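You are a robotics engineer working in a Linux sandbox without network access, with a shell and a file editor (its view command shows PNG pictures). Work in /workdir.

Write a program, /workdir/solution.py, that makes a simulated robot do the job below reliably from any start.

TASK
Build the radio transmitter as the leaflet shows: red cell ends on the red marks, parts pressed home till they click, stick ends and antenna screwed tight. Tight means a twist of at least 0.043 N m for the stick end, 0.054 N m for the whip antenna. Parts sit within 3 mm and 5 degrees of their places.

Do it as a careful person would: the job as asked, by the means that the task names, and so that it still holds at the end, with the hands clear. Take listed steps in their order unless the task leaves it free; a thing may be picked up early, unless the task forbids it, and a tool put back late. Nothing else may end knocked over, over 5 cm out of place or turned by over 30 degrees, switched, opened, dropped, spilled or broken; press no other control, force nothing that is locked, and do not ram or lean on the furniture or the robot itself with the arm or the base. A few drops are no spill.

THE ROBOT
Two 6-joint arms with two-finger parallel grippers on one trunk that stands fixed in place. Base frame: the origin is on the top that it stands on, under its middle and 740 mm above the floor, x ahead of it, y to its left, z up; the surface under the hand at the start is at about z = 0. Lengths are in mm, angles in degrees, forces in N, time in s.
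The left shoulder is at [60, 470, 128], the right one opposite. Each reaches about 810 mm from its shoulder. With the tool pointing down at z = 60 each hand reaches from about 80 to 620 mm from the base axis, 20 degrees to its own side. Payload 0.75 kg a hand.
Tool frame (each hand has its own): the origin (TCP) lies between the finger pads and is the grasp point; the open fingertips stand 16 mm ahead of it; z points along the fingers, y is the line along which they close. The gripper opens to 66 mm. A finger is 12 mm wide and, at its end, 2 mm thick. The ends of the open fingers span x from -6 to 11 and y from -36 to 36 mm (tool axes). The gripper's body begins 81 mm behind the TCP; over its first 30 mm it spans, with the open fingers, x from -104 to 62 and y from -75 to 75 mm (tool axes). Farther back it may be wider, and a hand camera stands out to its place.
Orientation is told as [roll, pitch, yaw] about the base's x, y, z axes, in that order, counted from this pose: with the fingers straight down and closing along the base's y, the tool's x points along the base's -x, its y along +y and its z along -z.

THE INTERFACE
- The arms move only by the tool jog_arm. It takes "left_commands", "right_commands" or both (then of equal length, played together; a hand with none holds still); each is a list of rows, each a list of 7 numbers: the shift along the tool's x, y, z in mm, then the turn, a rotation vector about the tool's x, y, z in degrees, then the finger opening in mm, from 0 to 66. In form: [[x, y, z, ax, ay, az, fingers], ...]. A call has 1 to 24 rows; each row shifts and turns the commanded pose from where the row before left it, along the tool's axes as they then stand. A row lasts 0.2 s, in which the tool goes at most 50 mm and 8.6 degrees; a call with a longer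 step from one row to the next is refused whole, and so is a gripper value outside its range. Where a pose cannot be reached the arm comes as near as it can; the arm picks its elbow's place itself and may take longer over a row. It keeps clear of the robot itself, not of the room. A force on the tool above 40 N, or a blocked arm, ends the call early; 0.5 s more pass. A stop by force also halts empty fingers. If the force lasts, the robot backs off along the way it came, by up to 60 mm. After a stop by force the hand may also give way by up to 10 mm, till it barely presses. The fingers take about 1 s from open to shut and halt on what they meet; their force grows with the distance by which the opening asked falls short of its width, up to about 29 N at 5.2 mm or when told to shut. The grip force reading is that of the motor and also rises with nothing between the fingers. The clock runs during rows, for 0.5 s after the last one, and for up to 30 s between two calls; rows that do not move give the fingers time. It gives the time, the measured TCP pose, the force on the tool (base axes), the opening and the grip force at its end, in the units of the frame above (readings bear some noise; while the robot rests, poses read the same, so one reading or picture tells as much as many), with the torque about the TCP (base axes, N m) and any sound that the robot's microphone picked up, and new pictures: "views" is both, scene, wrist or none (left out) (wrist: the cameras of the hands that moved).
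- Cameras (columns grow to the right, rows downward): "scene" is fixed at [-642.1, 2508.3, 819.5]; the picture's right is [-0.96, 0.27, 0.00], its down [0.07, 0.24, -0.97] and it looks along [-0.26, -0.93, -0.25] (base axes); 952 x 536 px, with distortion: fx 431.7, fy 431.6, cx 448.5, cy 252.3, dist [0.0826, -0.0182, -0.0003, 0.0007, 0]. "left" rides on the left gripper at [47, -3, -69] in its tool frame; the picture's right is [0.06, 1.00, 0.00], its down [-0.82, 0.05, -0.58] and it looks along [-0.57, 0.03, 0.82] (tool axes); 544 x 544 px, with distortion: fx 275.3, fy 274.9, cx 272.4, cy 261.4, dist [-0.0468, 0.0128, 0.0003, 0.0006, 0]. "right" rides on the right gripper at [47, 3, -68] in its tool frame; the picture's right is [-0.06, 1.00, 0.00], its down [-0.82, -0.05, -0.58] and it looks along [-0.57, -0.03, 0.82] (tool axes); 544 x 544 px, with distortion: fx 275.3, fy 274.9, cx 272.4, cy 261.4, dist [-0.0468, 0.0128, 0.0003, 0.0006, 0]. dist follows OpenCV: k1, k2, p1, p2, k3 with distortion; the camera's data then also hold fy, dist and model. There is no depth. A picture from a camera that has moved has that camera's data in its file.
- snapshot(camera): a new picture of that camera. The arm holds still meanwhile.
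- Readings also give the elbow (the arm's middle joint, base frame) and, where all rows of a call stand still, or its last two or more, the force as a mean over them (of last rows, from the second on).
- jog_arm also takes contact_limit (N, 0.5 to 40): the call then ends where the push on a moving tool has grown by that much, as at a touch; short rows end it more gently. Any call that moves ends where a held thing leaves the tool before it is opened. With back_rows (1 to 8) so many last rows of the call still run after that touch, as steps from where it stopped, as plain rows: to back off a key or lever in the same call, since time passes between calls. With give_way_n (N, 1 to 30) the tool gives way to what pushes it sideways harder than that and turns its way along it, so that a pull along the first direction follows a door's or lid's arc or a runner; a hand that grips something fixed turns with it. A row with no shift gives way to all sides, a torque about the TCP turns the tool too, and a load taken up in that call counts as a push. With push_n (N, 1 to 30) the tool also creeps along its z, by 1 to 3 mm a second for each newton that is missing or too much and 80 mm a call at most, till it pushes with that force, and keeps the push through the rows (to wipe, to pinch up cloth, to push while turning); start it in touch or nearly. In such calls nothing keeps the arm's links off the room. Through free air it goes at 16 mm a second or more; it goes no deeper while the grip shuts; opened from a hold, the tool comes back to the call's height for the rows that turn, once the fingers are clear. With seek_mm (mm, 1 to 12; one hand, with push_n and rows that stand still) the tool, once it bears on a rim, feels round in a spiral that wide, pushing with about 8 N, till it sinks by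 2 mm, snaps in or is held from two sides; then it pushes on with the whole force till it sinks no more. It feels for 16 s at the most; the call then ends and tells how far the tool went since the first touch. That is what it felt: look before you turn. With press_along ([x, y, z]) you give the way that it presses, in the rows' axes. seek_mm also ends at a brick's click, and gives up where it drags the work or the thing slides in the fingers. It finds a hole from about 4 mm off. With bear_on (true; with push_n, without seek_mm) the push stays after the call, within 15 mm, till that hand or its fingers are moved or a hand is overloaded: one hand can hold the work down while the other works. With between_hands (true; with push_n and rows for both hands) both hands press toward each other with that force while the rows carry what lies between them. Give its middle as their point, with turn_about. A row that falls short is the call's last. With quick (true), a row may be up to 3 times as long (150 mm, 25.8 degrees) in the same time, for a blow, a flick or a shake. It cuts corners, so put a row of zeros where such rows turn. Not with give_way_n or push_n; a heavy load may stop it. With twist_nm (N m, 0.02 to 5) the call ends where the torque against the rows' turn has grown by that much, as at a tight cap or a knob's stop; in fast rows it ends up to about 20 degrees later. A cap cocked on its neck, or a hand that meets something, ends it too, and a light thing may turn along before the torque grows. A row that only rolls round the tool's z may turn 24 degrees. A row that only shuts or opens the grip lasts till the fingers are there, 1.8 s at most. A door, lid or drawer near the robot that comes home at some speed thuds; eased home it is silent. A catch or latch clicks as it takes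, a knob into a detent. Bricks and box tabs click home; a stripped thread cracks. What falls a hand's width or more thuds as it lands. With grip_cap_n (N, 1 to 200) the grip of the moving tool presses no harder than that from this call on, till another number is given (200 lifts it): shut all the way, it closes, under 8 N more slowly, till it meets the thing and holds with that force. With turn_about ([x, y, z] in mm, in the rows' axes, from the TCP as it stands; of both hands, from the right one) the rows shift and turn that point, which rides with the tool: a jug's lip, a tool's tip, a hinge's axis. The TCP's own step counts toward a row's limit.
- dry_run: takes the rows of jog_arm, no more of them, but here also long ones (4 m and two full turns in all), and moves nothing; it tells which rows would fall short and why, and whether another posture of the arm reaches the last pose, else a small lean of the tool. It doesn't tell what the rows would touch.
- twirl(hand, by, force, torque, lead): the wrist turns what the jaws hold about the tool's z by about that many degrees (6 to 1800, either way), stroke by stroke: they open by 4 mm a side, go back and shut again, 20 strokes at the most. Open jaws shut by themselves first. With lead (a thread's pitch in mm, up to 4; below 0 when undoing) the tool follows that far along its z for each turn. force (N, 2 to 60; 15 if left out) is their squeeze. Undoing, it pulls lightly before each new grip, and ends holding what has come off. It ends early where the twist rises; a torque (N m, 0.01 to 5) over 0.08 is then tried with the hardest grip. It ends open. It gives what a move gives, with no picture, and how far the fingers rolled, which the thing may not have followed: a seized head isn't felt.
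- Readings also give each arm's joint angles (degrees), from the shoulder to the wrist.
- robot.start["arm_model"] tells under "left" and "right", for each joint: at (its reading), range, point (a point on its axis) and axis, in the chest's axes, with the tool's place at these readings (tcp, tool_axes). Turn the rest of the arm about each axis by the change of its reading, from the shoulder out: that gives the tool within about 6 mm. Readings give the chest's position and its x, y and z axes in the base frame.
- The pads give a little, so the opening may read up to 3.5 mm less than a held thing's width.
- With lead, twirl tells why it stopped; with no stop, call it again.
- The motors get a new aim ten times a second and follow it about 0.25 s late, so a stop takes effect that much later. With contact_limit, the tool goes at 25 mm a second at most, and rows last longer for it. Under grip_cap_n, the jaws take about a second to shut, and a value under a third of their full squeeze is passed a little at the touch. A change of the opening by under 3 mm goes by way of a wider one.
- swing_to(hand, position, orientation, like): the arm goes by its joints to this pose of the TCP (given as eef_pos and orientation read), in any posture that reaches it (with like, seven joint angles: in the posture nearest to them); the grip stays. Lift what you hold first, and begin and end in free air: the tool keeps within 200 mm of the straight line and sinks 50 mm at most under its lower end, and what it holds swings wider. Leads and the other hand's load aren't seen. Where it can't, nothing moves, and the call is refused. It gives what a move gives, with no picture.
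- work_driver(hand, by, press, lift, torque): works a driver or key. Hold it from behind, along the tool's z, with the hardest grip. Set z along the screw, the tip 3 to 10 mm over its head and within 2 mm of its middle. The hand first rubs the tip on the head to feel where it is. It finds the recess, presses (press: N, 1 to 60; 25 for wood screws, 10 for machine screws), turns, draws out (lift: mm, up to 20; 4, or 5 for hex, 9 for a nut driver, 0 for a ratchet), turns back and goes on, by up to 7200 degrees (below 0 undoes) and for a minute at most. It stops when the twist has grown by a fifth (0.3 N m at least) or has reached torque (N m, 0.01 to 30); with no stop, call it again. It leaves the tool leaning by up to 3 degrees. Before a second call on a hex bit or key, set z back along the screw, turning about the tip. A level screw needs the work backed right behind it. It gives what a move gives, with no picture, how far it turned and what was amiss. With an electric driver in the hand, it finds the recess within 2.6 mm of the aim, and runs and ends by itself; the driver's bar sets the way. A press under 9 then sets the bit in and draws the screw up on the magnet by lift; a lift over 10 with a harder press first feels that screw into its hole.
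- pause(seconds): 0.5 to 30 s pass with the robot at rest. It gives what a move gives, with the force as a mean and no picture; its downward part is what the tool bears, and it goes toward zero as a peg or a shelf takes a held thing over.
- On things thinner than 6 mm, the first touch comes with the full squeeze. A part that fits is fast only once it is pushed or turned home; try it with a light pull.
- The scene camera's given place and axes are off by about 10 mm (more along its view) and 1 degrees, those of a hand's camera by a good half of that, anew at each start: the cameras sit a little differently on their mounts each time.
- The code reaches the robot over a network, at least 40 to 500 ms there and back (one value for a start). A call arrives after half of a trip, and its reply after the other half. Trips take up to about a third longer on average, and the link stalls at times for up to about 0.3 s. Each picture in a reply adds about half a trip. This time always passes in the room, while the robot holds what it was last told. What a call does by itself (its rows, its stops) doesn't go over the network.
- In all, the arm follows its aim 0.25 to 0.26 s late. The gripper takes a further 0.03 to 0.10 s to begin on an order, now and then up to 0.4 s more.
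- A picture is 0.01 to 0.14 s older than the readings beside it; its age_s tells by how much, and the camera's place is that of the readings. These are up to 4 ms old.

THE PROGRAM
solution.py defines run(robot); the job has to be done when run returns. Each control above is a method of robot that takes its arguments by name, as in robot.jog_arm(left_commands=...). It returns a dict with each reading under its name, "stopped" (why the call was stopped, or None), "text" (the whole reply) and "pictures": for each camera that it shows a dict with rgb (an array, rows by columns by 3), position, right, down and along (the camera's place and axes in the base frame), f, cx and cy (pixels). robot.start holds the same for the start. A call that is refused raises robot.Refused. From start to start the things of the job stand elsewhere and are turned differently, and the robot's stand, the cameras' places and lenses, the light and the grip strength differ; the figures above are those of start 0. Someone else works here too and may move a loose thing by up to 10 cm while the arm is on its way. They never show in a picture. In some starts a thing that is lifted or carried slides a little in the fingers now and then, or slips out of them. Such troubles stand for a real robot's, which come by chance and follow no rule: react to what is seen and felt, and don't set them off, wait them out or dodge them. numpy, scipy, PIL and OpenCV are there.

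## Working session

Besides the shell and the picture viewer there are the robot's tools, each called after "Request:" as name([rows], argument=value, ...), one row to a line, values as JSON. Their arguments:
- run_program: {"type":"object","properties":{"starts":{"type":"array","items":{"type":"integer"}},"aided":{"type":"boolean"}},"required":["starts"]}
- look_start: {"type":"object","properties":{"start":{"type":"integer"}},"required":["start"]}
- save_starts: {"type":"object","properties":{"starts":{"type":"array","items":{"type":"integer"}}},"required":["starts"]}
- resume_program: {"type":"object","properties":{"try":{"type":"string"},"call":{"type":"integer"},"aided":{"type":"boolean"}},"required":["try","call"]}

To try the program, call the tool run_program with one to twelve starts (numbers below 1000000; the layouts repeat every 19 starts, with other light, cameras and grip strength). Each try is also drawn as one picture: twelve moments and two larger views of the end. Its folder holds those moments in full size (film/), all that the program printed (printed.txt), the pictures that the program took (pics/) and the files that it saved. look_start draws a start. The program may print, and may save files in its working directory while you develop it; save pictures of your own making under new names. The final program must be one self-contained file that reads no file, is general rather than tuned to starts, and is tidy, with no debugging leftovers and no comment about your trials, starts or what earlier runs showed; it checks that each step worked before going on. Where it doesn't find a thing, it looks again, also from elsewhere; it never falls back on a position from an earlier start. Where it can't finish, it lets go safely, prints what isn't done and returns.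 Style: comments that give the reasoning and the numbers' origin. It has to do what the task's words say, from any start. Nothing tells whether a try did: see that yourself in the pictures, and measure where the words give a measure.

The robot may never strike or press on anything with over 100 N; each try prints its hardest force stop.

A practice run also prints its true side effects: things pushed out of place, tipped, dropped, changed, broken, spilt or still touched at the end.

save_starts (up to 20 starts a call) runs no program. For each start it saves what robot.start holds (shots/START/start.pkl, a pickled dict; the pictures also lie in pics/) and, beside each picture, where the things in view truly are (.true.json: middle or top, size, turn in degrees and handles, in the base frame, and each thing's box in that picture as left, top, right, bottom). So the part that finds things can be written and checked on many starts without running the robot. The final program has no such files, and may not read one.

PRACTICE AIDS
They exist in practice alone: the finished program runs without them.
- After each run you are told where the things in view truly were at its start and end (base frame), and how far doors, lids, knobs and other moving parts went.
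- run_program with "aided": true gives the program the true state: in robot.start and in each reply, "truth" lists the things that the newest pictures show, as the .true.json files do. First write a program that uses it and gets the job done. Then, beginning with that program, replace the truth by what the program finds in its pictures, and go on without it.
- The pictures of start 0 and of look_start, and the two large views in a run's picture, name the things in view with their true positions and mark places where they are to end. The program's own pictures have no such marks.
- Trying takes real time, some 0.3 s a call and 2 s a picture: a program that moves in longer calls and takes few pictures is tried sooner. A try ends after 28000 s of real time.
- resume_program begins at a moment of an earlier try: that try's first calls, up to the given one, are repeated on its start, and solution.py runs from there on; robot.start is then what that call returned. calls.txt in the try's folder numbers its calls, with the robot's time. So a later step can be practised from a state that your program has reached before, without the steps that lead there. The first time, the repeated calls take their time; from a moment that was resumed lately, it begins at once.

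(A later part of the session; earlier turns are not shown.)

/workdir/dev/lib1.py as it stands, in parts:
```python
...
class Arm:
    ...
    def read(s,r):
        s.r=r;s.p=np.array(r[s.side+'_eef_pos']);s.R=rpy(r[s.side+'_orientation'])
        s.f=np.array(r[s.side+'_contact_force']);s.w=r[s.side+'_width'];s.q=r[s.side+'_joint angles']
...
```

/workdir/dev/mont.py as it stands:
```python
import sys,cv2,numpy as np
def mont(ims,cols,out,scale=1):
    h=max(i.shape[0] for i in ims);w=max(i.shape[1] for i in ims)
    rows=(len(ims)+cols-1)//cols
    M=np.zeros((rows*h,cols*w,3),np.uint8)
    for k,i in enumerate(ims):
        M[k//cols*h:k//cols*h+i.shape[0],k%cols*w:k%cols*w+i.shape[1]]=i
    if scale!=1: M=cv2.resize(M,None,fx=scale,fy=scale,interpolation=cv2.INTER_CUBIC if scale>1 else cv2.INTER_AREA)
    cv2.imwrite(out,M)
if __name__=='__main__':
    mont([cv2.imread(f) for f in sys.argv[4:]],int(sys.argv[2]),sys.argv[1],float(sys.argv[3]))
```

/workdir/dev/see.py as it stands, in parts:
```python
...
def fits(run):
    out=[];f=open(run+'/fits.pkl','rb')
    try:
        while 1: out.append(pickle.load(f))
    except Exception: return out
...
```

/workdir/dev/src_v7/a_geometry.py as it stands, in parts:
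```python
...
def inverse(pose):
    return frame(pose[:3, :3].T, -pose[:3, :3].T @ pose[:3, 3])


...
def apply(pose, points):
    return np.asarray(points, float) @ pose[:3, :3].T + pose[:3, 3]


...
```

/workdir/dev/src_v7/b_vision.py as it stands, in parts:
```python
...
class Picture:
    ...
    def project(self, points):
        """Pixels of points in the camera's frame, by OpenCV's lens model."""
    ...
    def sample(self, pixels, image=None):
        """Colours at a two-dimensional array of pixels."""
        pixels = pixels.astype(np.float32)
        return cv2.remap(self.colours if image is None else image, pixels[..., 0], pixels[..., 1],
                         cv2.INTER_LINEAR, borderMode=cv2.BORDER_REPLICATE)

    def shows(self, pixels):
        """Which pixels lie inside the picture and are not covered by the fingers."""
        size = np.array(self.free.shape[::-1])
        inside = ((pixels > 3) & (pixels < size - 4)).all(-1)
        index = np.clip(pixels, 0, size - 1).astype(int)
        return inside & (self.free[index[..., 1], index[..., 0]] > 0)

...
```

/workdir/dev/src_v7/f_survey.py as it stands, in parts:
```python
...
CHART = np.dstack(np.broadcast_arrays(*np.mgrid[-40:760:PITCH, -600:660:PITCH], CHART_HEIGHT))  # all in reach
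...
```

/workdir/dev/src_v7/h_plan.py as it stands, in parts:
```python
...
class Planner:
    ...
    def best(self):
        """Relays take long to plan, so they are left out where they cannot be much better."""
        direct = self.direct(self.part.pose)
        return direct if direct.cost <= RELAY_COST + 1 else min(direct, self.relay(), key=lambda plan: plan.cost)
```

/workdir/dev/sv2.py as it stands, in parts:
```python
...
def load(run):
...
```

View /workdir/tmp/m.png

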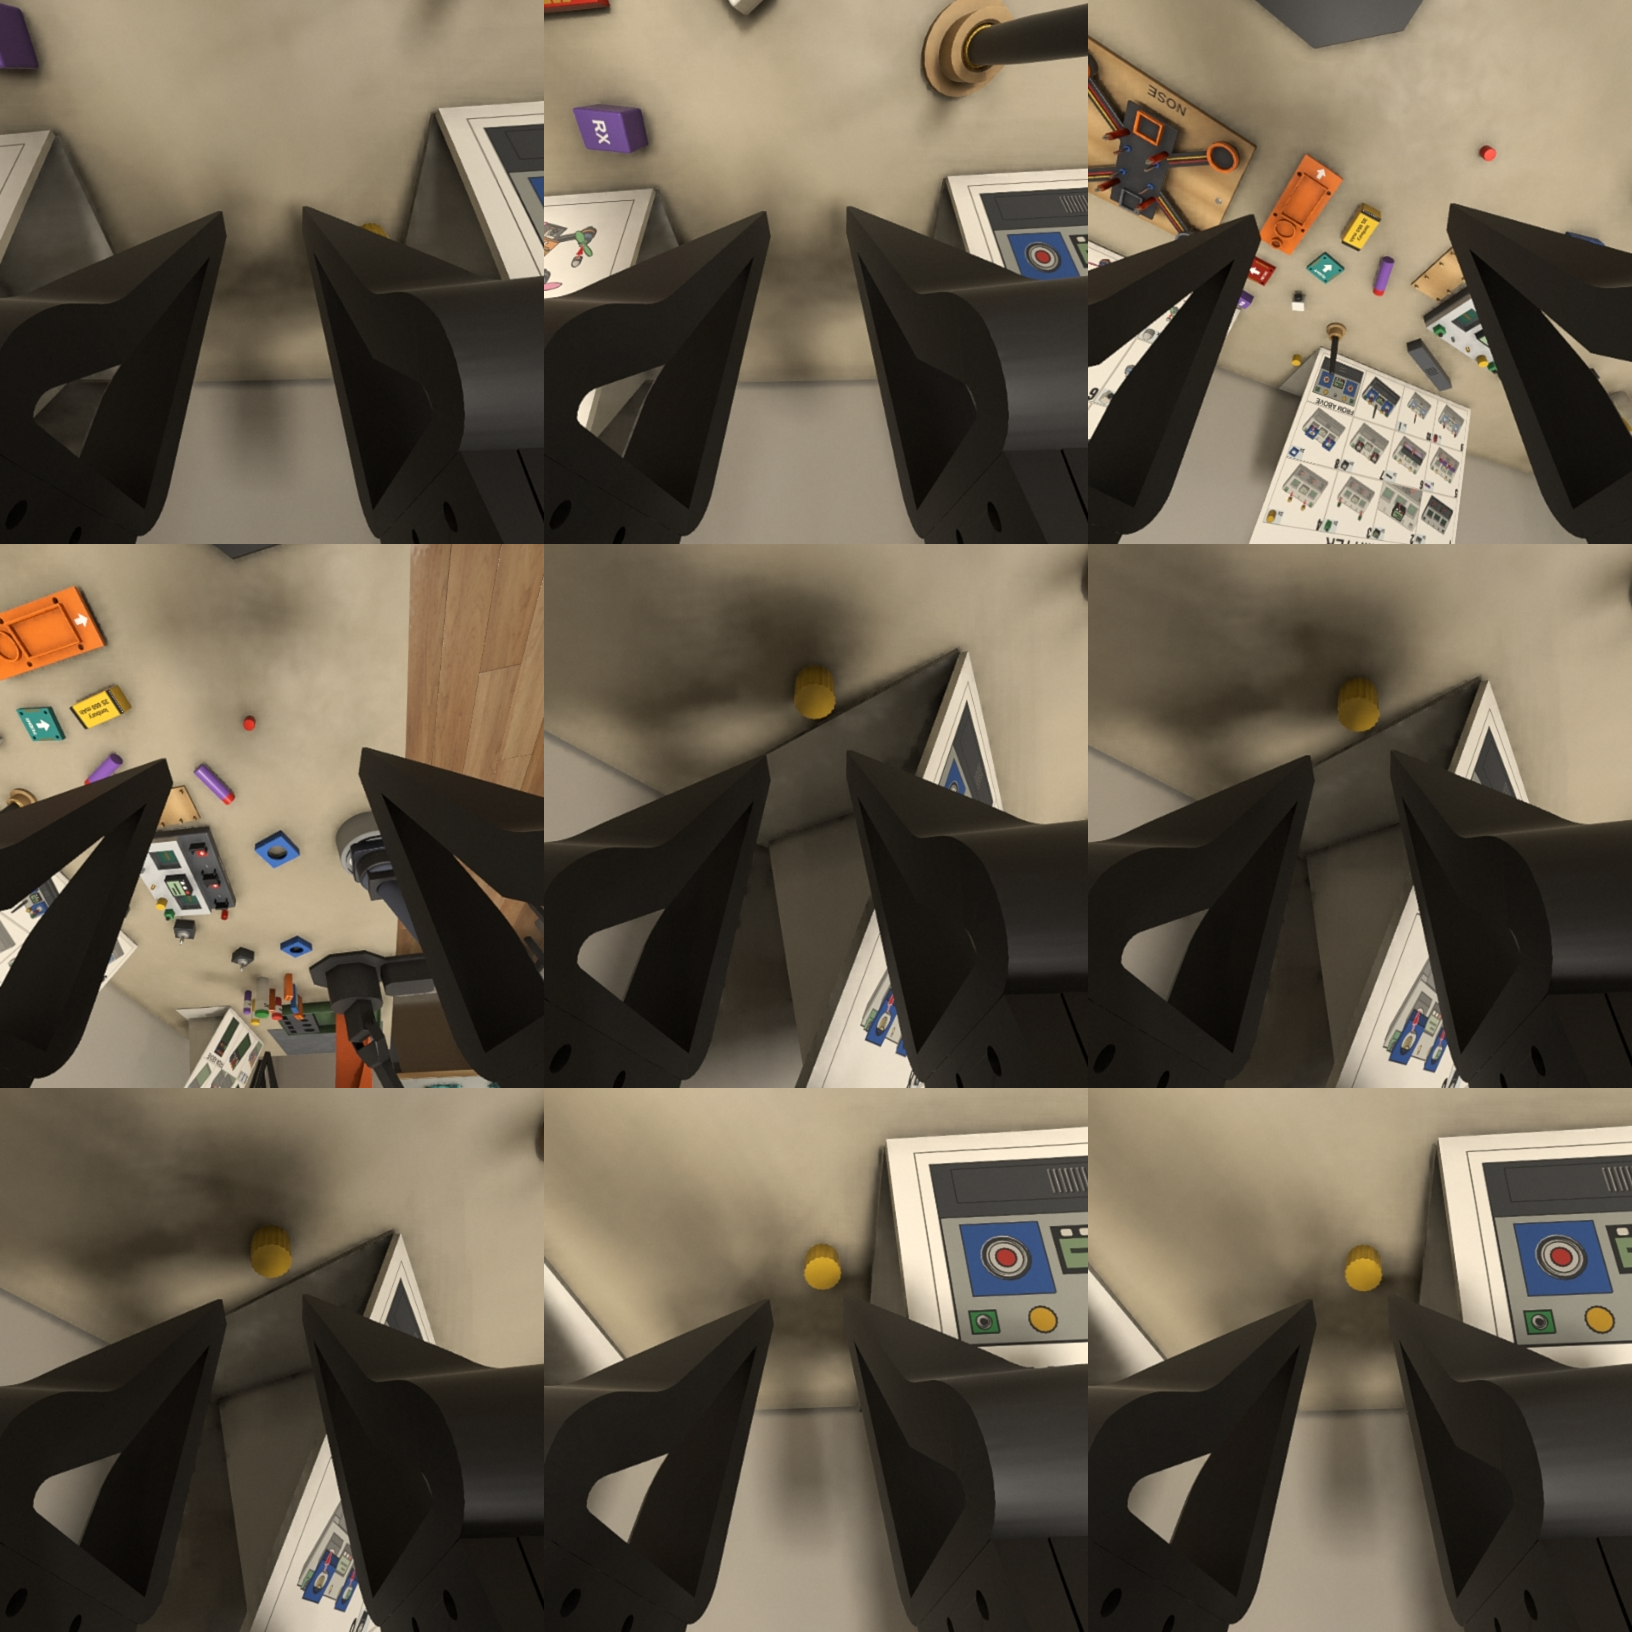

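```bash
cd /workdir && cat src/f_survey.py; cat dev/full.py dev/build.sh dev/mkres.sh; sed -n 1,200p dev/proxy.py; cat dev/res.py
```

```text
# ---------------------------------------------------------------- charts of the table

PITCH = 2.0  # mm between the points of a chart
CHART_HEIGHT = 9  # half of a part's height
CHART = np.dstack(np.broadcast_arrays(*np.mgrid[-40:760:PITCH, -600:660:PITCH], CHART_HEIGHT))  # all in reach
COLOUR_PLANE = unit([[1, -1, 0], [1, 1, -2]])  # log colours without their brightness


def footprint(length, width, yaw, radius):
    """A turned rectangle on a square piece of chart."""
    x, y = np.mgrid[-radius:radius + 1, -radius:radius + 1] * PITCH
    cosine, sine = np.cos(np.radians(yaw)), np.sin(np.radians(yaw))
    return (abs(x * cosine + y * sine) <= length / 2) & (abs(y * cosine - x * sine) <= width / 2)


def mean_over(image, area):
    return cv2.filter2D(image, -1, area / area.sum())


def trial_yaws(length, width):
    """Enough turns of a footprint that one of them fits to within some 5 mm at its ends."""
    if length > 1.3 * width:
        return range(0, 180, 8 if length > 100 else 15)
    return [0, 30, 60] if length > 35 else [0]


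class Chart:
    """A picture laid out over the table, with its colours told relative to the table's."""

    def __init__(self, picture):
        self.picture = picture
        points = apply(inverse(picture.camera), CHART)
        pixels, ranges = picture.project(points), np.linalg.norm(points, axis=-1)
        # Rays flatter than 35 degrees show things behind one another.
        seen = picture.shows(pixels) & (points[..., 2] > 0.55 * ranges) & (picture.camera[2, 3] > 0.57 * ranges)
        self.window = ndimage.find_objects(ndimage.maximum_filter(seen, 21).astype(int))[0]
        self.seen = seen[self.window]
        tones = np.log(picture.sample(pixels[self.window]) + BLACK_LEVEL)
        sample = tones[self.seen][::7]
        table = np.median(sample, axis=0)
        for _ in range(3):  # the table's colour is the commonest
            apart = np.linalg.norm((sample - table) @ COLOUR_PLANE.T, axis=1)
            table = np.median(sample[apart <= np.percentile(apart, 40)], axis=0)
        self.colour = (tones - table) @ COLOUR_PLANE.T
        self.strength = np.linalg.norm(self.colour, axis=-1)
        # Shadows darken the table by up to 0.5 and glare pales it by 0.05; grey things differ by 0.15.
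        self.covered = np.maximum(ramp(self.strength, 0.06, 0.1), ramp((table - tones).mean(-1), 0.55, 0.75))

    def likeness(self, colour):
        """How far each point has a colour; without one, how far it is grey, black or white."""
        if colour is None:
            return self.covered * ramp(self.strength, 0.35, 0.25) * ramp(self.colour[..., 1], 0.06, 0.02)
        hue, strength = colour
        along, across = np.moveaxis(self.colour @ turn(Z * hue)[:2, :2], -1, 0)
        return ramp((along - 2.5 * abs(across)) / strength, 0.3, 0.5)

    def patches(self, size, colour, count=4):
        """The likeliest patches of a size and colour with bare table round them: merits and poses."""
        like, radius = self.likeness(colour), int((np.hypot(*size[:2]) / 2 + 22) / PITCH)
        # More of the same colour next to a patch means a larger thing; grey neighbours are common.
        inner = np.where(self.seen, like, 0).astype(np.float32)
        outer = np.where(self.seen, like * (2 if colour else 0.5) + self.covered / 2, 0.5).astype(np.float32)
        yaws, merits = trial_yaws(*size[:2]), []
        for yaw in yaws:
            # Seen aslant, a part spills over its footprint; so the ring round it begins 6 mm out.
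            core, near, far = (footprint(size[0] + more, size[1] + more, yaw, radius) for more in (-2, 12, 28))
            merits.append(mean_over(inner, core) - mean_over(outer, far & ~near))
        best = np.max(merits, axis=0)
        for _ in range(count):
            row, column = np.unravel_index(best.argmax(), best.shape)
            if best[row, column] < 0.3:
                return
            yaw = yaws[np.argmax([merit[row, column] for merit in merits])]
            yield float(best[row, column]), level(*CHART[self.window][row, column, :2], 0, yaw)
            cv2.circle(best, (int(column), int(row)), int((size[1] / 2 + 12) / PITCH), 0, -1)


class Clutter:
    """Where the table is not bare, apart from the kit.  Pictures do not tell how tall that is.

    So it is taken as 35 mm tall at its edge, rising inward like the leaflets' slope of 54 degrees.
    """

    def __init__(self, charts=(), blocks=()):
        seen, bare = np.zeros((2, *CHART.shape[:2]), bool)
        for chart in charts:  # any picture that shows a point bare settles it; paper differs by 0.07
            seen[chart.window] |= chart.seen
            plain = np.linalg.norm(cv2.blur(chart.colour, (3, 3)), axis=-1) < 0.04
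            bare[chart.window] |= chart.seen & plain & (chart.covered < 0.5)
        for x, y, yaw, half_x, half_y, _ in blocks:  # these are known better than by their outline
            local = apply(inverse(level(x, y, 0, yaw)), CHART)
            bare |= (abs(local[..., 0]) < half_x + 10) & (abs(local[..., 1]) < half_y + 10)
        taken = ndimage.binary_closing(ndimage.binary_opening(seen & ~bare, iterations=2), iterations=5)
        depth = PITCH * (ndimage.distance_transform_edt(taken) - ndimage.distance_transform_edt(~taken))
        self.heights = 35 * ramp(depth, -7, 0) + 1.4 * np.maximum(depth, 0)
        self.free = PITCH * ndimage.distance_transform_edt(seen & ~taken)

    @staticmethod
    def index(points):
        cells = np.rint((np.asarray(points)[..., :2] - CHART[0, 0, :2]) / PITCH).astype(int)
        return tuple(np.clip(cells, 0, np.array(CHART.shape[:2]) - 1).T)

    def room(self, point):
        """How far a point is from anything that was not seen to be bare table."""
        return self.free[self.index(point)]

    def risk(self, points):
        """The cost of bringing the hand's points so low: 1 for 12 mm into the guessed heights."""
        return (np.clip((self.heights[self.index(points)] - points[:, 2]).max(), 0, 48) / 12) ** 2


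import traceback
_run=run
def run(robot):
    robot=Proxy(robot)
    try: _run(robot)
    except Exception: say(traceback.format_exc());raise
    say('END')
#!/bin/bash
# usage: build.sh experiment.py [python lines]   (development wrapper: the program is loaded as module "prog")
cd /workdir; B=builds/b$(date +%d%H%M%S).py; (cat src/[a-y]_*.py dev/proxy.py; echo "$2"; cat $1) > $B; python -m py_compile $B || exit 1
cat > solution.py <<F
import importlib.util,sys
spec=importlib.util.spec_from_file_location('prog','/workdir/$B');m=importlib.util.module_from_spec(spec);sys.modules['prog']=m;spec.loader.exec_module(m)
run=m.run
F
#!/bin/bash
bash /workdir/dev/build.sh dev/${3:-res.py} "RUN,CALL='$1',$2"
import pickle,time,sys
np.set_printoptions(precision=2,suppress=True,linewidth=190)
PROXY=None
def the_proxy(): return PROXY
class Proxy:
    def __init__(s,robot,n=0):
        global PROXY;PROXY=s
        s.r=robot;s.start=robot.start;s.Refused=robot.Refused;s.n=n;s.f=open('calls.pkl','wb');s.log=open('log.txt','w');s.t0=time.time();s.dump('start',{},robot.start)
    def __reduce__(s): return the_proxy,()
    def dump(s,name,kw,r):
        r=dict(r)
        for k,p in (r.get('pictures') or {}).items():
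            if k!='scene': cv2.imwrite(f'p{s.n:04d}_{k}.png',p['rgb'][...,::-1])
        r['pictures']={k:{a:b for a,b in p.items() if a!='rgb'} for k,p in (r.get('pictures') or {}).items()};pickle.dump((s.n,name,kw,r),s.f);s.f.flush()
    def say(s,*a):
        print('[%d %.0fs]'%(s.n,time.time()-s.t0),*[('%.2f'%x if isinstance(x,float) else x) for x in a],file=s.log);s.log.flush()
    def save(s,obj):
        with open(f'state{s.n}.pkl','wb') as f:
            p=pickle.Pickler(f);p.persistent_id=lambda o:o.name if isinstance(o,Kind) else str(STANCES.index(o)) if isinstance(o,Stance) else None;p.dump(obj)
        s.say('STATE saved')
    def __getattr__(s,name):
        def f(**kw):
            t=time.time();r=getattr(s.r,name)(**kw);s.n+=1;s.dump(name,dict(kw,real=time.time()-t,at=t-s.t0),r)
            if 'text' in r and (extra(r) or r.get('stopped')): s.say('   *',name,r.get('stopped'),extra(r))
            return r
        return f
def say(*a): PROXY.say(*a)
def keep(tag,*items):
    with open('fits.pkl','ab') as f: pickle.dump((PROXY.n,tag,*items),f)
STD=('clock','chest','left_','right_','left joints','right joints','truth')
def extra(r): return [l for l in r['text'].split('\n') if not l.startswith(STD)]

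def resume(robot,run,n):
    import glob
    robot=Proxy(robot,n);u=pickle.Unpickler(open(glob.glob(f'/workdir/runs/{run}*/state{n}.pkl')[0],'rb'));u.persistent_load=({k.name:k for k in LEAFLET}|{str(i):s for i,s in enumerate(STANCES)}).get
    return robot,u.load()
import traceback
def run(robot):
    robot,job=resume(robot,RUN,CALL)
    if not hasattr(job,'fitting'): job.fitting=None
    for p in job.table.fitted: p.pose[2,3]=p.kind.seat-p.kind.turns*LEAD
    try:
        for stage in (lambda:[job.complete(k) for k in LEAFLET[LEAFLET.index(job.fitting.kind) if job.fitting else 0:]]),job.finish:
            try: stage()
            except Trouble as t: say('GIVING UP',t)
    except Exception: say(traceback.format_exc());raise
    say('END')
```

```bash
cd /workdir && bash dev/build.sh dev/full.py && cat solution.py
```

```text
import importlib.util,sys
spec=importlib.util.spec_from_file_location('prog','/workdir/builds/b24023903.py');m=importlib.util.module_from_spec(spec);sys.modules['prog']=m;spec.loader.exec_module(m)
run=m.run
```

Request:
run_program(starts=[210], aided=true)

```text
start 210: the program ran to its end; ended at 1343 s after 503 calls; force stops 0; side effects: none; picture: runs/032_start210/film.png
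truly, at the start (base frame, mm): transmitter case middle [314.0, 13.0, 20.0], turned -95.0 degrees; stick gimbal middle [389.0, 174.0, 23.0], turned -20.0 degrees; stick gimbal middle [303.0, 315.0, 23.0], turned 132.0 degrees; screen module middle [132.0, 146.0, 11.0], turned -17.0 degrees; gimbal bezel middle [144.0, -10.0, 8.0], turned 113.0 degrees; button module middle [414.0, -98.0, 14.0], turned -67.0 degrees; trim wheel middle [282.0, 188.0, 8.0], turned -152.0 degrees; round cell middle [198.0, -149.0, 9.0], turned 113.0 degrees; gimbal bezel middle [172.0, 303.0, 8.0], turned 30.0 degrees; stick end middle [289.0, 145.0, 8.0], turned -175.0 degrees; button module middle [456.0, -229.0, 14.0], turned 45.0 degrees; trim wheel middle [575.0, -258.0, 8.0], turned -1.0 degrees; round cell middle [340.0, -203.0, 9.0], turned 25.0 degrees; battery cover middle [463.0, 18.0, 11.0], turned 67.0 degrees; whip antenna middle [490.0, -190.0, 48.0], turned -90.0 degrees; flight controller middle [380.0, -280.0, 4.0], turned -102.0 degrees
truly, at the end (base frame, mm): transmitter case middle [312.0, 13.0, 20.0], turned -95.0 degrees; stick gimbal middle [317.0, -44.0, 43.0], turned -6.0 degrees; stick gimbal middle [327.0, 68.0, 43.0], turned 174.0 degrees; screen module middle [318.0, 12.0, 31.0], turned -95.0 degrees; gimbal bezel middle [317.0, -44.0, 38.0], turned 85.0 degrees; stick end middle [317.0, -44.0, 66.0], turned -68.0 degrees; button module middle [372.0, 86.0, 33.0], turned -95.0 degrees; trim wheel middle [369.0, 50.0, 38.0], turned -157.0 degrees; gimbal bezel middle [328.0, 68.0, 38.0], turned -5.0 degrees; stick end middle [327.0, 68.0, 66.0], turned -170.0 degrees; button module middle [358.0, -70.0, 34.0], turned 85.0 degrees; trim wheel middle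 [361.0, -34.0, 38.0], turned 54.0 degrees; battery cover middle [265.0, 17.0, 31.0], turned 85.0 degrees; whip antenna middle [365.0, 8.0, 73.0], turned -76.0 degrees; propeller tube middle [297.0, 475.0, 43.0], turned -90.0 degrees; top deck middle [316.0, -360.0, 16.0], turned -90.0 degrees
The transmitter is built.
```

```bash
cd /workdir && grep -n -E "PLAN|TROUBLE|SURVEY|STATE|down|END" runs/032_start210/log.txt | cut -c1-200 | head -40; tail -1 runs/032_start210/log.txt
```

```text
15:[45 156s] SURVEY 15 15 cover 468,18,67 0.96; bezel 150,-11,23 0.71; bezel 176,303,30 0.68; screen 137,145,-16 0.84; gimbal 393,174,70 0.93; gimbal 307,316,41 0.82; cell 205,-149,113 0.83; cell 348,
16:[45 156s] STATE saved
17:[45 156s] PLAN screen [137.1  145.61] left 0 0 0.03  [ 0. 12.] 0.00
19:[52 174s]    down [0.5  0.98 0.15]
41:[67 215s] STATE saved
42:[67 216s] PLAN button [ 463.93 -226.65] right 0 0 0.00  [78. 59.] 180.00
44:[72 227s]    down [0.96 0.47 0.15]
62:[85 258s] STATE saved
63:[85 258s] PLAN button [420.81 -97.36] right 0 -20 5.26  [-78.  59.] 180.00
65:[89 267s]    down [0.07 0.15 0.22]
84:[101 298s] STATE saved
85:[101 298s] PLAN wheel [286.39 188.34] left 300 0 0.00  [-42.  59.] 90.00
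87:[107 308s]    down [0.93 0.36 0.21]
106:[119 336s] STATE saved
107:[119 336s] PLAN wheel [ 583.8 -255.3] right 0 0 0.21  [42. 59.] 150.00
109:[124 343s]    down [0.49 0.27 0.19]
125:[135 371s] STATE saved
126:[135 371s] PLAN cell [ 205.49 -149.81] right 180 0 0.60  [ 40. -42.] 0.00
128:[143 388s]    down [0.32 1.02 0.23]
147:[158 440s] STATE saved
148:[158 440s] PLAN cell [ 348.21 -203.36] right 0 0 9.37 relay [135.  90.] 0.00
150:[165 457s]    down [0.69 0.37 0.03]
156:[174 487s] PLAN cell [135.39  89.62] left 0 0 0.08  [-40. -42.] 0.00
158:[179 501s]    down [0.39 0.27 0.24]
176:[192 553s] STATE saved
177:[192 553s] PLAN cover [468.86  18.91] right 0 -20 4.36  [  0. -42.] 180.00
179:[198 572s]    down [0.52 0.19 0.17]
200:[212 627s] STATE saved
201:[212 627s] PLAN gimbal [307.77 316.37] left 270 0 2.22  [-56.  16.] 180.00
203:[217 641s]    down [0.72 0.13 0.06]
218:[228 681s] STATE saved
221:[230 686s] STATE saved
222:[230 686s] PLAN gimbal [393.35 174.64] left 270 -10 3.56  [56. 16.] 180.00
224:[234 696s]    down [0.85 0.1  0.08]
239:[245 739s] STATE saved
242:[247 744s] STATE saved
243:[247 745s] PLAN bezel [150.37 -11.93] right 90 -10 5.74  [56. 16.] 90.00
245:[252 760s]    down [0.3  0.67 0.19]
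267:[265 814s] STATE saved
268:[265 814s] PLAN bezel [176.24 303.82] left 270 -10 7.94  [-56.  16.] 90.00
[503 1888s] END
```

```bash
cd /workdir && cat dev/st.py | head -40; cat dev/lib1.py | head -40; cat dev/sv3.py | head -40; sed -n 15p runs/032_start210/log.txt
```

```text
import re,glob,sys,numpy as np,collections
np.set_printoptions(precision=2,suppress=True,linewidth=170)
L=collections.defaultdict(list);N=collections.Counter();P=collections.defaultdict(list);A=collections.defaultdict(list)
for run in sorted(sum((glob.glob('/workdir/runs/'+r+'*') for r in sys.argv[1:]),[])):
    first=False;f=0
    for l in open(run+'/log.txt'):
        m=re.search(r'ENTERED (.*) (\d) ([\d.]+)',l)
        if m: first=True;k=m[1];N[k]+=1;f=0;A[k].append(int(m[2]))
        m=re.search(r' press (\d+)',l)
        if m: f=int(m[1])
        m=re.search(r'\[(\d+) .*LEFT AT [a-z ]+ ([\d.]+) [\d.]+ \[(.*)\]',l)
        if m and first: L[k].append((run[-2:]+':'+m[1],float(m[2]),*map(float,m[3].split())));first=False;P[k].append(f)
        if 'NO SNAP' in l: N[k,'nosnap']+=1;P[k][-1]=99
for k,v in L.items():
    a=np.array([x[1:] for x in v]);print(k,N[k],'nosnap',N[k,'nosnap'],'sup',np.percentile(a[:,0],[0,10,50]),'xy max %.1f'%np.hypot(a[:,1],a[:,2]).max(),'z',np.percentile(a[:,3],[0,10,50,90,100]),dict(sorted(collections.Counter(P[k]).items())),'tries',np.bincount(A[k]),[x[0] for x in v if x[1]<.55])
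import numpy as np, cv2, pickle, time
from scipy.spatial.transform import Rotation as Rot
R0=np.diag([-1.,1,-1])
def rpy(o): return Rot.from_euler('xyz',o,degrees=True).as_matrix()@R0
def to_rpy(R): return Rot.from_matrix(R@R0).as_euler('xyz',degrees=True)
class Arm:
    def __init__(s,robot,side):
        s.robot=robot;s.side=side;s.read(robot.start)
        s.cp=s.p.copy();s.cR=s.R.copy();s.g=66
    def read(s,r):
        s.r=r;s.p=np.array(r[s.side+'_eef_pos']);s.R=rpy(r[s.side+'_orientation'])
        s.f=np.array(r[s.side+'_contact_force']);s.w=r[s.side+'_width'];s.q=r[s.side+'_joint angles']
    def rows(s,p,R,step=40,astep=8):
        d=np.array(p,float)-s.cp; rv=Rot.from_matrix(s.cR.T@R).as_rotvec(degrees=True)
        n=int(max(1,np.ceil(np.linalg.norm(d)/step),np.ceil(np.linalg.norm(rv)/astep)))
        out=[];Rk=s.cR.copy();dR=Rot.from_rotvec(rv/n,degrees=True).as_matrix()
        for k in range(n):
            out.append([*map(float,Rk.T@d/n),*map(float,rv/n),float(s.g)]);Rk=Rk@dR
        return out
    def go(s,p,R=None,step=40,hold=1,**kw):
        R=s.cR if R is None else R
        rows=s.rows(p,R,step)+[[0,0,0,0,0,0,float(s.g)]]*hold
        for i in range(0,len(rows),24):
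            t=time.time()
            r=s.robot.jog_arm(**{s.side+'_commands':rows[i:i+24]},**kw)
            s.read(r)
        s.cp=np.array(p,float);s.cR=R
        0 and print(s.side,'cmd',np.round(s.cp,1),np.round(to_rpy(R),1),'got',s.p,r[s.side+'_orientation'],'f',s.f,'w',s.w,'stop',r['stopped'],'t',r['clock'],'real %.1f'%(time.time()-t))
        return r
import numpy as np, cv2
from scipy.spatial.transform import Rotation
def frame(R=None,p=(0,0,0)):
    T=np.eye(4)
    if R is not None: T[:3,:3]=R
    T[:3,3]=p
    return T
def inv(T): return frame(T[:3,:3].T,-T[:3,:3].T@T[:3,3])
def turn(v): return cv2.Rodrigues(np.radians(np.asarray(v,float)))[0]
def rotvec(R): return Rotation.from_matrix(R[:3,:3]).as_rotvec(degrees=True)
def step(v): return frame(turn(v[3:]),v[:3])
import sv2,sv,os
from sv2 import *
from multiprocessing import Pool
def one(a):
    r,s=a
    job,P,T,C=sv.load(int(s)) if r=='018' else sv2.load(f'/workdir/runs/{r}_start{s}')
    t0=time.time();c=[t for t in T if 'case' in t['name']][0];off=apply(job.table.case,6*Y)[:2]-c['centre'][:2];charts=[Chart(p) for p in P];tb=job.table;tb.loose=[];LOG.clear()
    parts=find_parts(charts,[k for k in LEAFLET for _ in k.sites],tb.blocks());o=[]
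    for p in parts:
        t=min((t for t in T if NM.get(t['name'])==p.kind.name),key=lambda t:np.hypot(*(p.pose[:2,3]-off-t['centre'][:2])));d=np.hypot(*(p.pose[:2,3]-off-t['centre'][:2]));y=abs(wrapped(yaw_of(p.pose)-t['yaw'],p.kind.symmetry or 1))
        if d>8 or y>10 or p.score<.5: o.append('%s d%.0f y%.0f s%.2f'%(p.kind.name,d,y,p.score))
    out=[k.name for k in LEAFLET if sum(p.kind is k for p in parts)<len(k.sites)],o,[(a,float(b),*c.tolist()) for a,b,c in LOG if b>.28]
    return '%s %.0fs %s'%(s,time.time()-t0,out) if any(out) else ''
if __name__=='__main__':
    A=[]
    for r in sys.argv[1:]: A+=[('018',s) for s in range(19,38)] if r=='018' else [(r,d.split('start')[-1]) for d in sorted(glob.glob(f'/workdir/runs/{r}_*'))]
    for l in Pool(2).map(one,A,1):
        if l: print(l)
[45 156s] SURVEY 15 15 cover 468,18,67 0.96; bezel 150,-11,23 0.71; bezel 176,303,30 0.68; screen 137,145,-16 0.84; gimbal 393,174,70 0.93; gimbal 307,316,41 0.82; cell 205,-149,113 0.83; cell 348,-203,24 0.66; antenna 498,-187,0 0.76; wheel 286,188,0 0.98; wheel 583,-255,0 0.96; button 420,-97,113 0.90; button 463,-226,44 0.73; stick end 293,145,0 0.94; stick end 137,-222,0 0.89;
```

```bash
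cd /workdir && cat dev/sv2.py dev/sv.py dev/core.py | head -90
```

```text
# offline replay of the first survey of a full run:  python sv2.py 022 43 44
from held import *
def load(run):
    job=state(run,0);C={c[0]:c for c in calls(run)};A={a.side:a for a in job.arms};log=open(run+'/log.txt').read().split('\n')
    n1=int([l for l in log if 'SURVEY' in l][0][1:].split()[0]);n0=int([l for l in log if ' sight ' in l][-1][1:].split()[0]);P=[]
    for n in range(n0+1,n1+1):
        for side in C[n][3]['pictures']:
            a=A[side];a.take(C[n][3]);P.append(a.picture())
    T={}
    for n in range(0,n1+1):
        for t in C[n][3].get('truth') or []: T[t['name'],tuple(t['centre'])]=t
    return job,P,list(T.values()),C
LOG=[];core.say=lambda *a:LOG.append(a[1:]);NM=dict(NAMES);NM['stick end']='stick end'
if __name__=='__main__':
  for s in sys.argv[2:]:
    t0=time.time();job,P,T,C=load(f'/workdir/runs/{sys.argv[1]}_start{s}');c=[t for t in T if 'case' in t['name']][0];off=apply(job.table.case,6*Y)[:2]-c['centre'][:2];charts=[Chart(p) for p in P];tb=job.table;tb.loose=[]
    parts=find_parts(charts,[k for k in LEAFLET for _ in k.sites],tb.blocks());o=[]
    for p in parts:
        t=min((t for t in T if NM.get(t['name'])==p.kind.name),key=lambda t:np.hypot(*(p.pose[:2,3]-off-t['centre'][:2])));d=np.hypot(*(p.pose[:2,3]-off-t['centre'][:2]));y=abs(wrapped(yaw_of(p.pose)-t['yaw'],p.kind.symmetry or 1))
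        if d>8 or y>8 or p.score<.6: o.append('%s d%.0f y%.0f s%.2f'%(p.kind.name,d,y,p.score))
    print(s,'%.0fs'%(time.time()-t0),[k.name for k in LEAFLET if sum(p.kind is k for p in parts)<len(k.sites)],o,[(a,float(b),*c.tolist()) for a,b,c in LOG if b>.25]);LOG.clear()
from see import *
def load(s):
    run=glob.glob(f'/workdir/runs/01[89]_start{s}')[0];u=pickle.Unpickler(open(run+'/state37.pkl','rb'));u.persistent_load=KINDS.get
    sys.modules['prog'].the_proxy=lambda:None;job,views=u.load();C={c[0]:c for c in calls(run)};P=[];A={a.side:a for a in job.arms}
    for n,side,q,w in views:
        a=A[side];p=Picture(C[n][3]['pictures'][side]);p.camera=a.chain.true(q)@a.chain.mount();mask_fingers(p,inverse(a.chain.mount()),w);P.append(p)
    T={}
    for c in C.values():
        for t in c[3].get('truth') or []: T[t['name'],tuple(t['centre'])]=t
    return job,P,list(T.values()),C
if __name__=='__main__':
    job,P,T,C=load(int(sys.argv[1]));mont([cv2.resize(draw(p,[],1,gam=1),None,fx=.6,fy=.6,interpolation=cv2.INTER_AREA) for p in P],5,'/workdir/tmp/a.png')
import glob,sys
sys.path.insert(0,'/workdir/dev')
for _f in sorted(glob.glob('/workdir/src/[a-y]_*.py')): exec(compile(open(_f).read(),_f,'exec'))
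import pickle,time
from mont import mont
np.set_printoptions(precision=2,suppress=True,linewidth=170)
def draw(pic,items,scale=2,gam=.75,mask=True):
    im=(255*(np.clip(pic.colours[...,::-1],0,255)/255)**gam).astype(np.uint8)
    im=cv2.resize(im,None,fx=scale,fy=scale,interpolation=cv2.INTER_CUBIC)
    if mask:
        cs,_=cv2.findContours(cv2.resize(pic.free,None,fx=scale,fy=scale,interpolation=0),cv2.RETR_LIST,cv2.CHAIN_APPROX_SIMPLE);cv2.drawContours(im,cs,-1,(0,160,255),1)
    for shape,T in items:
        p,uv,n,t,w=shape.outline(pic,T)
        if len(p)==0: continue
        off,st=pic.edges(uv,n,t,2)
        for q,o,s in zip(uv,off,st): cv2.circle(im,tuple((((q+.5)*scale-.5)*16).astype(int).tolist()),14,(0,255,0) if abs(o)<1 and s>.09 else (255,0,255),-1,cv2.LINE_AA,4)
    return im
def fit_dims(keys,views,rounds=(4,3,2,2),verbose=True,sig=3):
    """views: list of dict(pic,make,pose,prior[,expected]); joint GN on D[keys] and the poses (Schur)."""
    D0={k:D[k] for k in keys}
    for v in views: v.setdefault('expected',v['pose'])
    for reach in rounds:
        n=len(keys);H=np.eye(n)/sig**2;b=np.array([D0[k]-D[k] for k in keys])/sig**2;rs=[]
        for v in views:
            pic=v['pic'];shape=v['make']();f=fit_edges(pic,shape,v['pose'],v['prior'],v['expected'],(reach,reach));T=v['pose']=f.pose;v['fit']=f
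            eq=edge_equations(pic,shape,T,reach)
            if eq is None: continue
            P,found,nn,J,w,clear=eq;uv=pic.project(apply(T,P));r=((found-uv)*nn).sum(1);t=w*clear/(1+(3.5*r/reach)**2)**2/EDGE_NOISE**2
            eye=inverse(T)[:3,3];allp=lambda s:np.concatenate([s.edges,*s._flanks(eye)])[:,0];A=allp(shape)
            from scipy.spatial import cKDTree
            idx=cKDTree(A).query(P)[1];K=np.zeros((len(P),n))
            for i,k in enumerate(keys):
                for e in (1e-4,-1e-4):
                    D[k]+=e;B=allp(v['make']());D[k]-=e
                    if len(B)==len(A): K[:,i]=((pic.project(apply(T,B[idx]))-uv)*nn).sum(1)/e;break
            Hjj=J.T@(J*t[:,None])+v['prior'];Hjk=J.T@(K*t[:,None]);S=np.linalg.solve(Hjj,Hjk)
            H+=K.T@(K*t[:,None])-Hjk.T@S;b+=K.T@(t*r)-S.T@(J.T@(t*r)+v['prior']@gap(T,v['expected']));rs+=list(r[clear>.5])
        d=np.linalg.solve(H,b)
        for k,x in zip(keys,d): D[k]+=x
    sd=np.sqrt(np.diag(np.linalg.inv(H)))
    if verbose: print('median miss %.2f'%np.median(np.abs(rs)),'support %.2f'%np.mean([v['fit'].support for v in views]),' '.join('%s=%.2f(%.2f)'%(k,D[k],s) for k,s in zip(keys,sd)))
NAMES={'screen module':'screen','button module':'button','stick gimbal':'gimbal','gimbal bezel':'bezel','trim wheel':'wheel','stick end':'end','round cell':'cell','battery cover':'cover','whip antenna':'antenna'}
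def zoom(pic,items,n=300,pad=1.35,**kw):
    shape,T=items[0];uv=shape.outline(pic,T,clipped=False)[1];c=(uv.min(0)+uv.max(0))/2;h=max(np.ptp(uv,axis=0).max()/2*pad,12);k=int(min(6,np.ceil(n/2/h)))
    im=draw(pic,items,k,**kw);M=np.array([[n/2/h/k,0,n/2-(c[0]+.5)*n/2/h],[0,n/2/h/k,n/2-(c[1]+.5)*n/2/h]])
    return cv2.warpAffine(im,M,(n,n))
def calls(run):
    out=[];f=open(run+'/calls.pkl','rb')
    try:
        while 1: out.append(pickle.load(f))
    except Exception: pass
    for n,name,kw,r in out:
        for k,p in r['pictures'].items(): r['pictures'][k]=Lazy(p,path=f'{run}/p{n:04d}_{k}.png')
    return out
class Lazy(dict):
    def __missing__(s,k):
        if k!='rgb': raise KeyError(k)
```

```bash
cd /workdir/dev && cat > cl0.py <<'P'
from sv2 import *
ims=[]
for run in sys.argv[1:]:
    job,P,T,C=load('/workdir/runs/'+run)
    H=job.table.clutter.heights
    im=cv2.applyColorMap(np.clip(H*1.2,0,255).astype(np.uint8),cv2.COLORMAP_JET); im[H==0]=40
    # mosaic
    mos=np.zeros((*CHART.shape[:2],3));best=np.full(CHART.shape[:2],1e9)
    for p in P:
        pts=apply(inverse(p.camera),CHART);px=p.project(pts);r=np.linalg.norm(pts,axis=-1);ok=p.shows(px)&(pts[...,2]>.55*r)&(r<best)
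        mos[ok]=p.sample(px)[ok][:,::-1];best[ok]=r[ok]
    ims+=[mos.astype(np.uint8)[::-1,::-1],im[::-1,::-1]]
mont(ims,2,'/workdir/tmp/m.png',1.4)
P
python cl0.py 032_start210 029_start110
```

```text
(no output)
```

View /workdir/tmp/m.png

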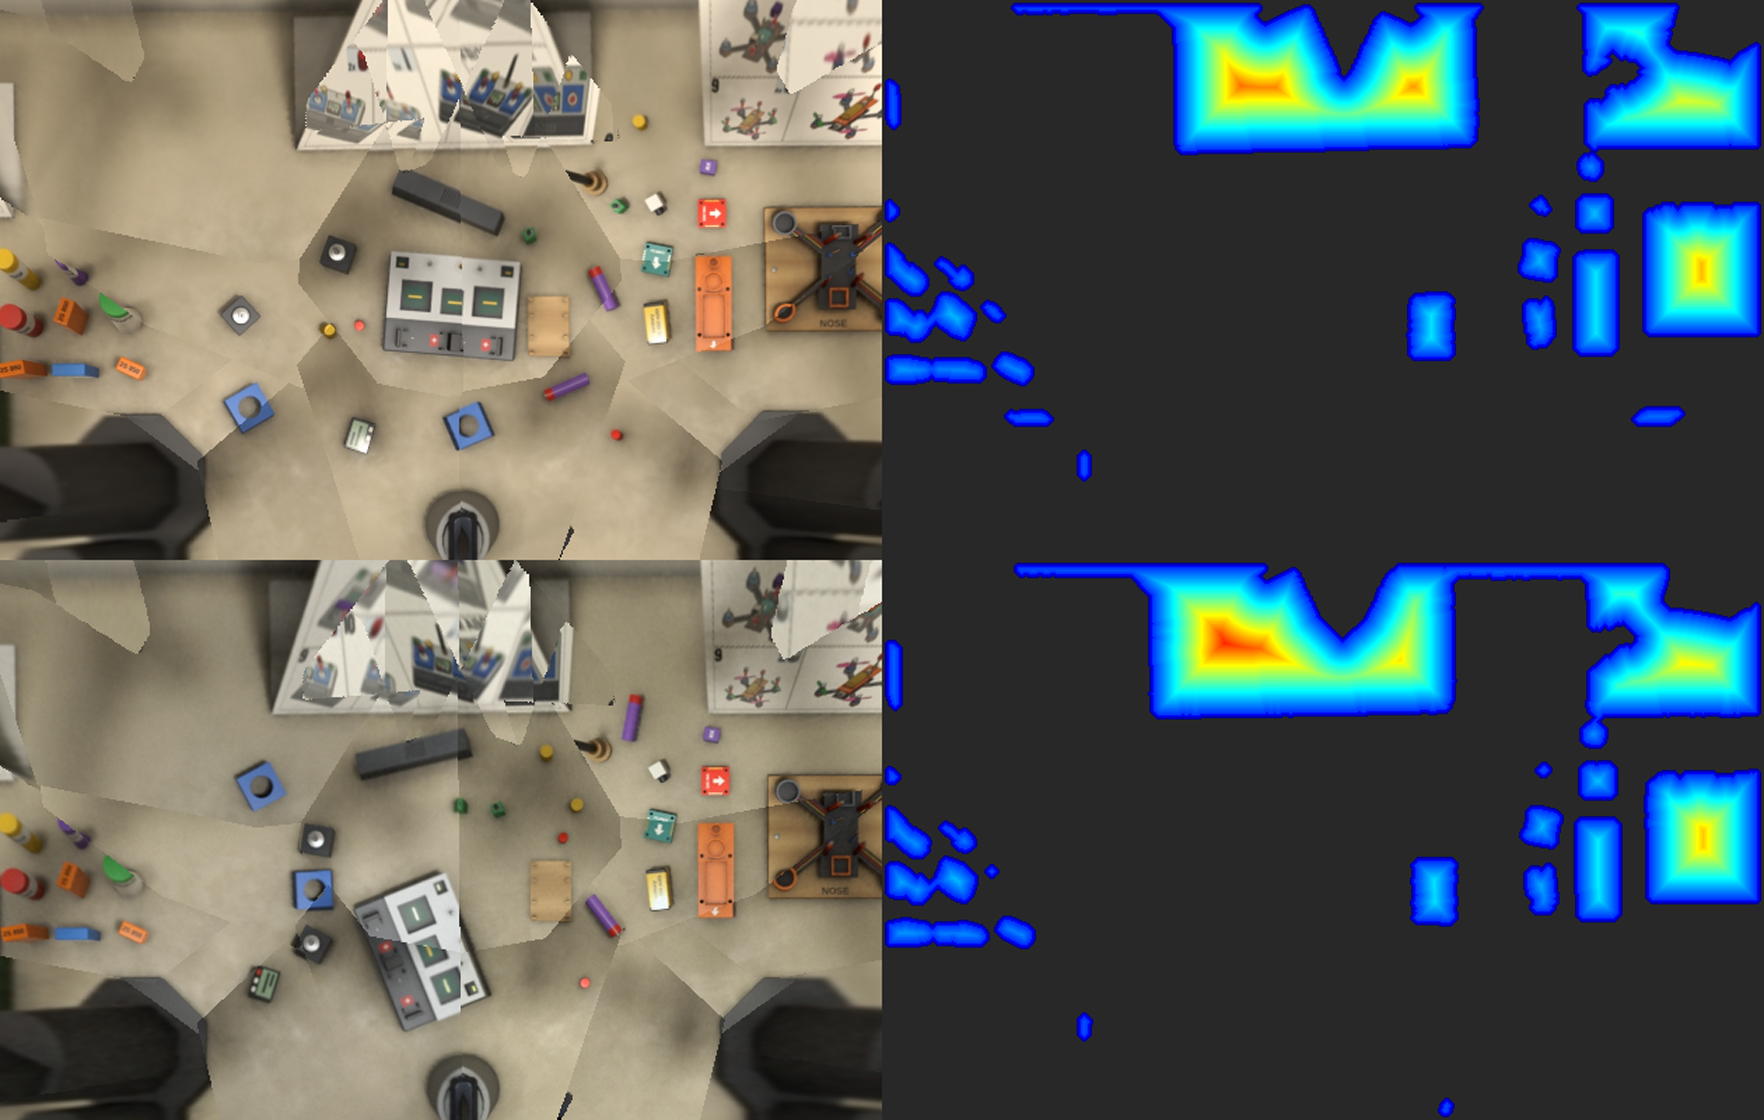

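```bash
cd /workdir/dev && cat > ms.py <<'P'
from held import *
import pickle,glob
R=[]
for d in sorted(glob.glob('/workdir/runs/029_*')+glob.glob('/workdir/runs/032_*')+glob.glob('/workdir/runs/026_*')):
    log=open(d+'/log.txt').read().split('\n')
    picks=[];p0=None
    for l in log:
        if ' part ' in l: p0=int(l[1:].split()[0])
        if ' down ' in l: picks.append((p0,int(l[1:].split()[0])))
    f=open(d+'/fits.pkl','rb');M={}
    try:
        while 1:
            e=pickle.load(f)
            if e[1]=='move': M[e[0]]=e[3]
    except Exception as ex: pass
    for a,b in picks:
        R.append([(M[n]['miss'],d[-3:],n) for n in range(a,b+1) if n in M])
print(len(R),np.bincount([len(r) for r in R]))
for name,sel in (('hover',[r[0] for r in R]),('lift',[r[1] for r in R]),('later',[x for r in R for x in r[2:]]),('last',[r[-1] for r in R])):
    A=np.array([x[0] for x in sel]);print(name,np.percentile(A,[50,90,99,100],axis=0).T.tolist().__repr__()[:0],*np.percentile(A,[50,90,99,100],axis=0).T,[sel[i][1:] for i in A.argmax(0)])
P
python ms.py
```

```text
398 [  0   0   0   0 230  62  43  57   4   2]
hover  [1.39 2.75 4.08 6.14] [1.18 2.57 4.46 5.75] [0.26 0.44 0.62 0.95] [('t70', 408), ('t76', 375), ('t72', 180)]
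lift  [0.76 1.74 2.68 3.57] [0.53 1.62 3.52 5.  ] [0.23 0.4  0.57 0.64] [('t62', 122), ('t70', 409), ('114', 191)]
later  [0.75 1.63 2.94 4.63] [0.63 1.79 3.44 5.45] [0.21 0.41 0.67 1.12] [('106', 537), ('113', 355), ('105', 194)]
last  [0.54 0.97 1.97 2.98] [0.42 0.94 2.31 2.98] [0.2  0.35 0.55 0.79] [('110', 534), ('114', 197), ('t72', 452)]
```

```bash
cd /workdir/dev && cat > ms2.py <<'P'
from held import *
import pickle,glob
R=[]
for d in sorted(glob.glob('/workdir/runs/029_*')+glob.glob('/workdir/runs/032_*')+glob.glob('/workdir/runs/026_*')):
    f=open(d+'/fits.pkl','rb')
    try:
        while 1:
            e=pickle.load(f)
            if e[1]=='move' and e[3]['free'] and e[3]['rest']>=3: R.append((e[3]['miss'],d[-3:],e[0]))
    except Exception as ex: pass
A=np.array([x[0] for x in R]);print(len(A),*np.percentile(A,[50,90,99,99.9,100],axis=0).T)
for k in range(3): print([(round(float(A[i,k]),1),*R[i][1:]) for i in np.argsort(-A[:,k])[:12]])
P
python ms2.py
```

```text
5143 [0.98 2.19 3.78 4.99 6.14] [ 0.87  2.58  5.05  8.49 14.51] [0.24 0.46 0.76 1.16 1.65]
[(6.1, 't70', 408), (5.9, 't59', 212), (5.3, '106', 22), (5.2, 't70', 211), (5.2, 't59', 518), (5.0, 't66', 14), (4.8, 't58', 355), (4.8, 't70', 198), (4.8, '105', 297), (4.7, 't70', 69), (4.7, 't66', 13), (4.6, 't59', 511)]
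[(14.5, '114', 364), (12.5, '113', 362), (10.7, 't59', 511), (9.2, 't70', 470), (8.8, '108', 17), (8.5, 't59', 524), (8.5, '106', 457), (8.2, 't66', 436), (7.9, 't59', 518), (7.7, 't62', 371), (7.6, 't70', 205), (7.6, '105', 463)]
[(1.6, 't59', 518), (1.5, '114', 364), (1.4, '113', 376), (1.3, 't59', 524), (1.2, 't70', 501), (1.2, 't59', 193), (1.1, '106', 372), (1.1, 't70', 503), (1.1, '105', 194), (1.1, 't62', 371), (1.1, 't59', 511), (1.1, 't67', 428)]
```

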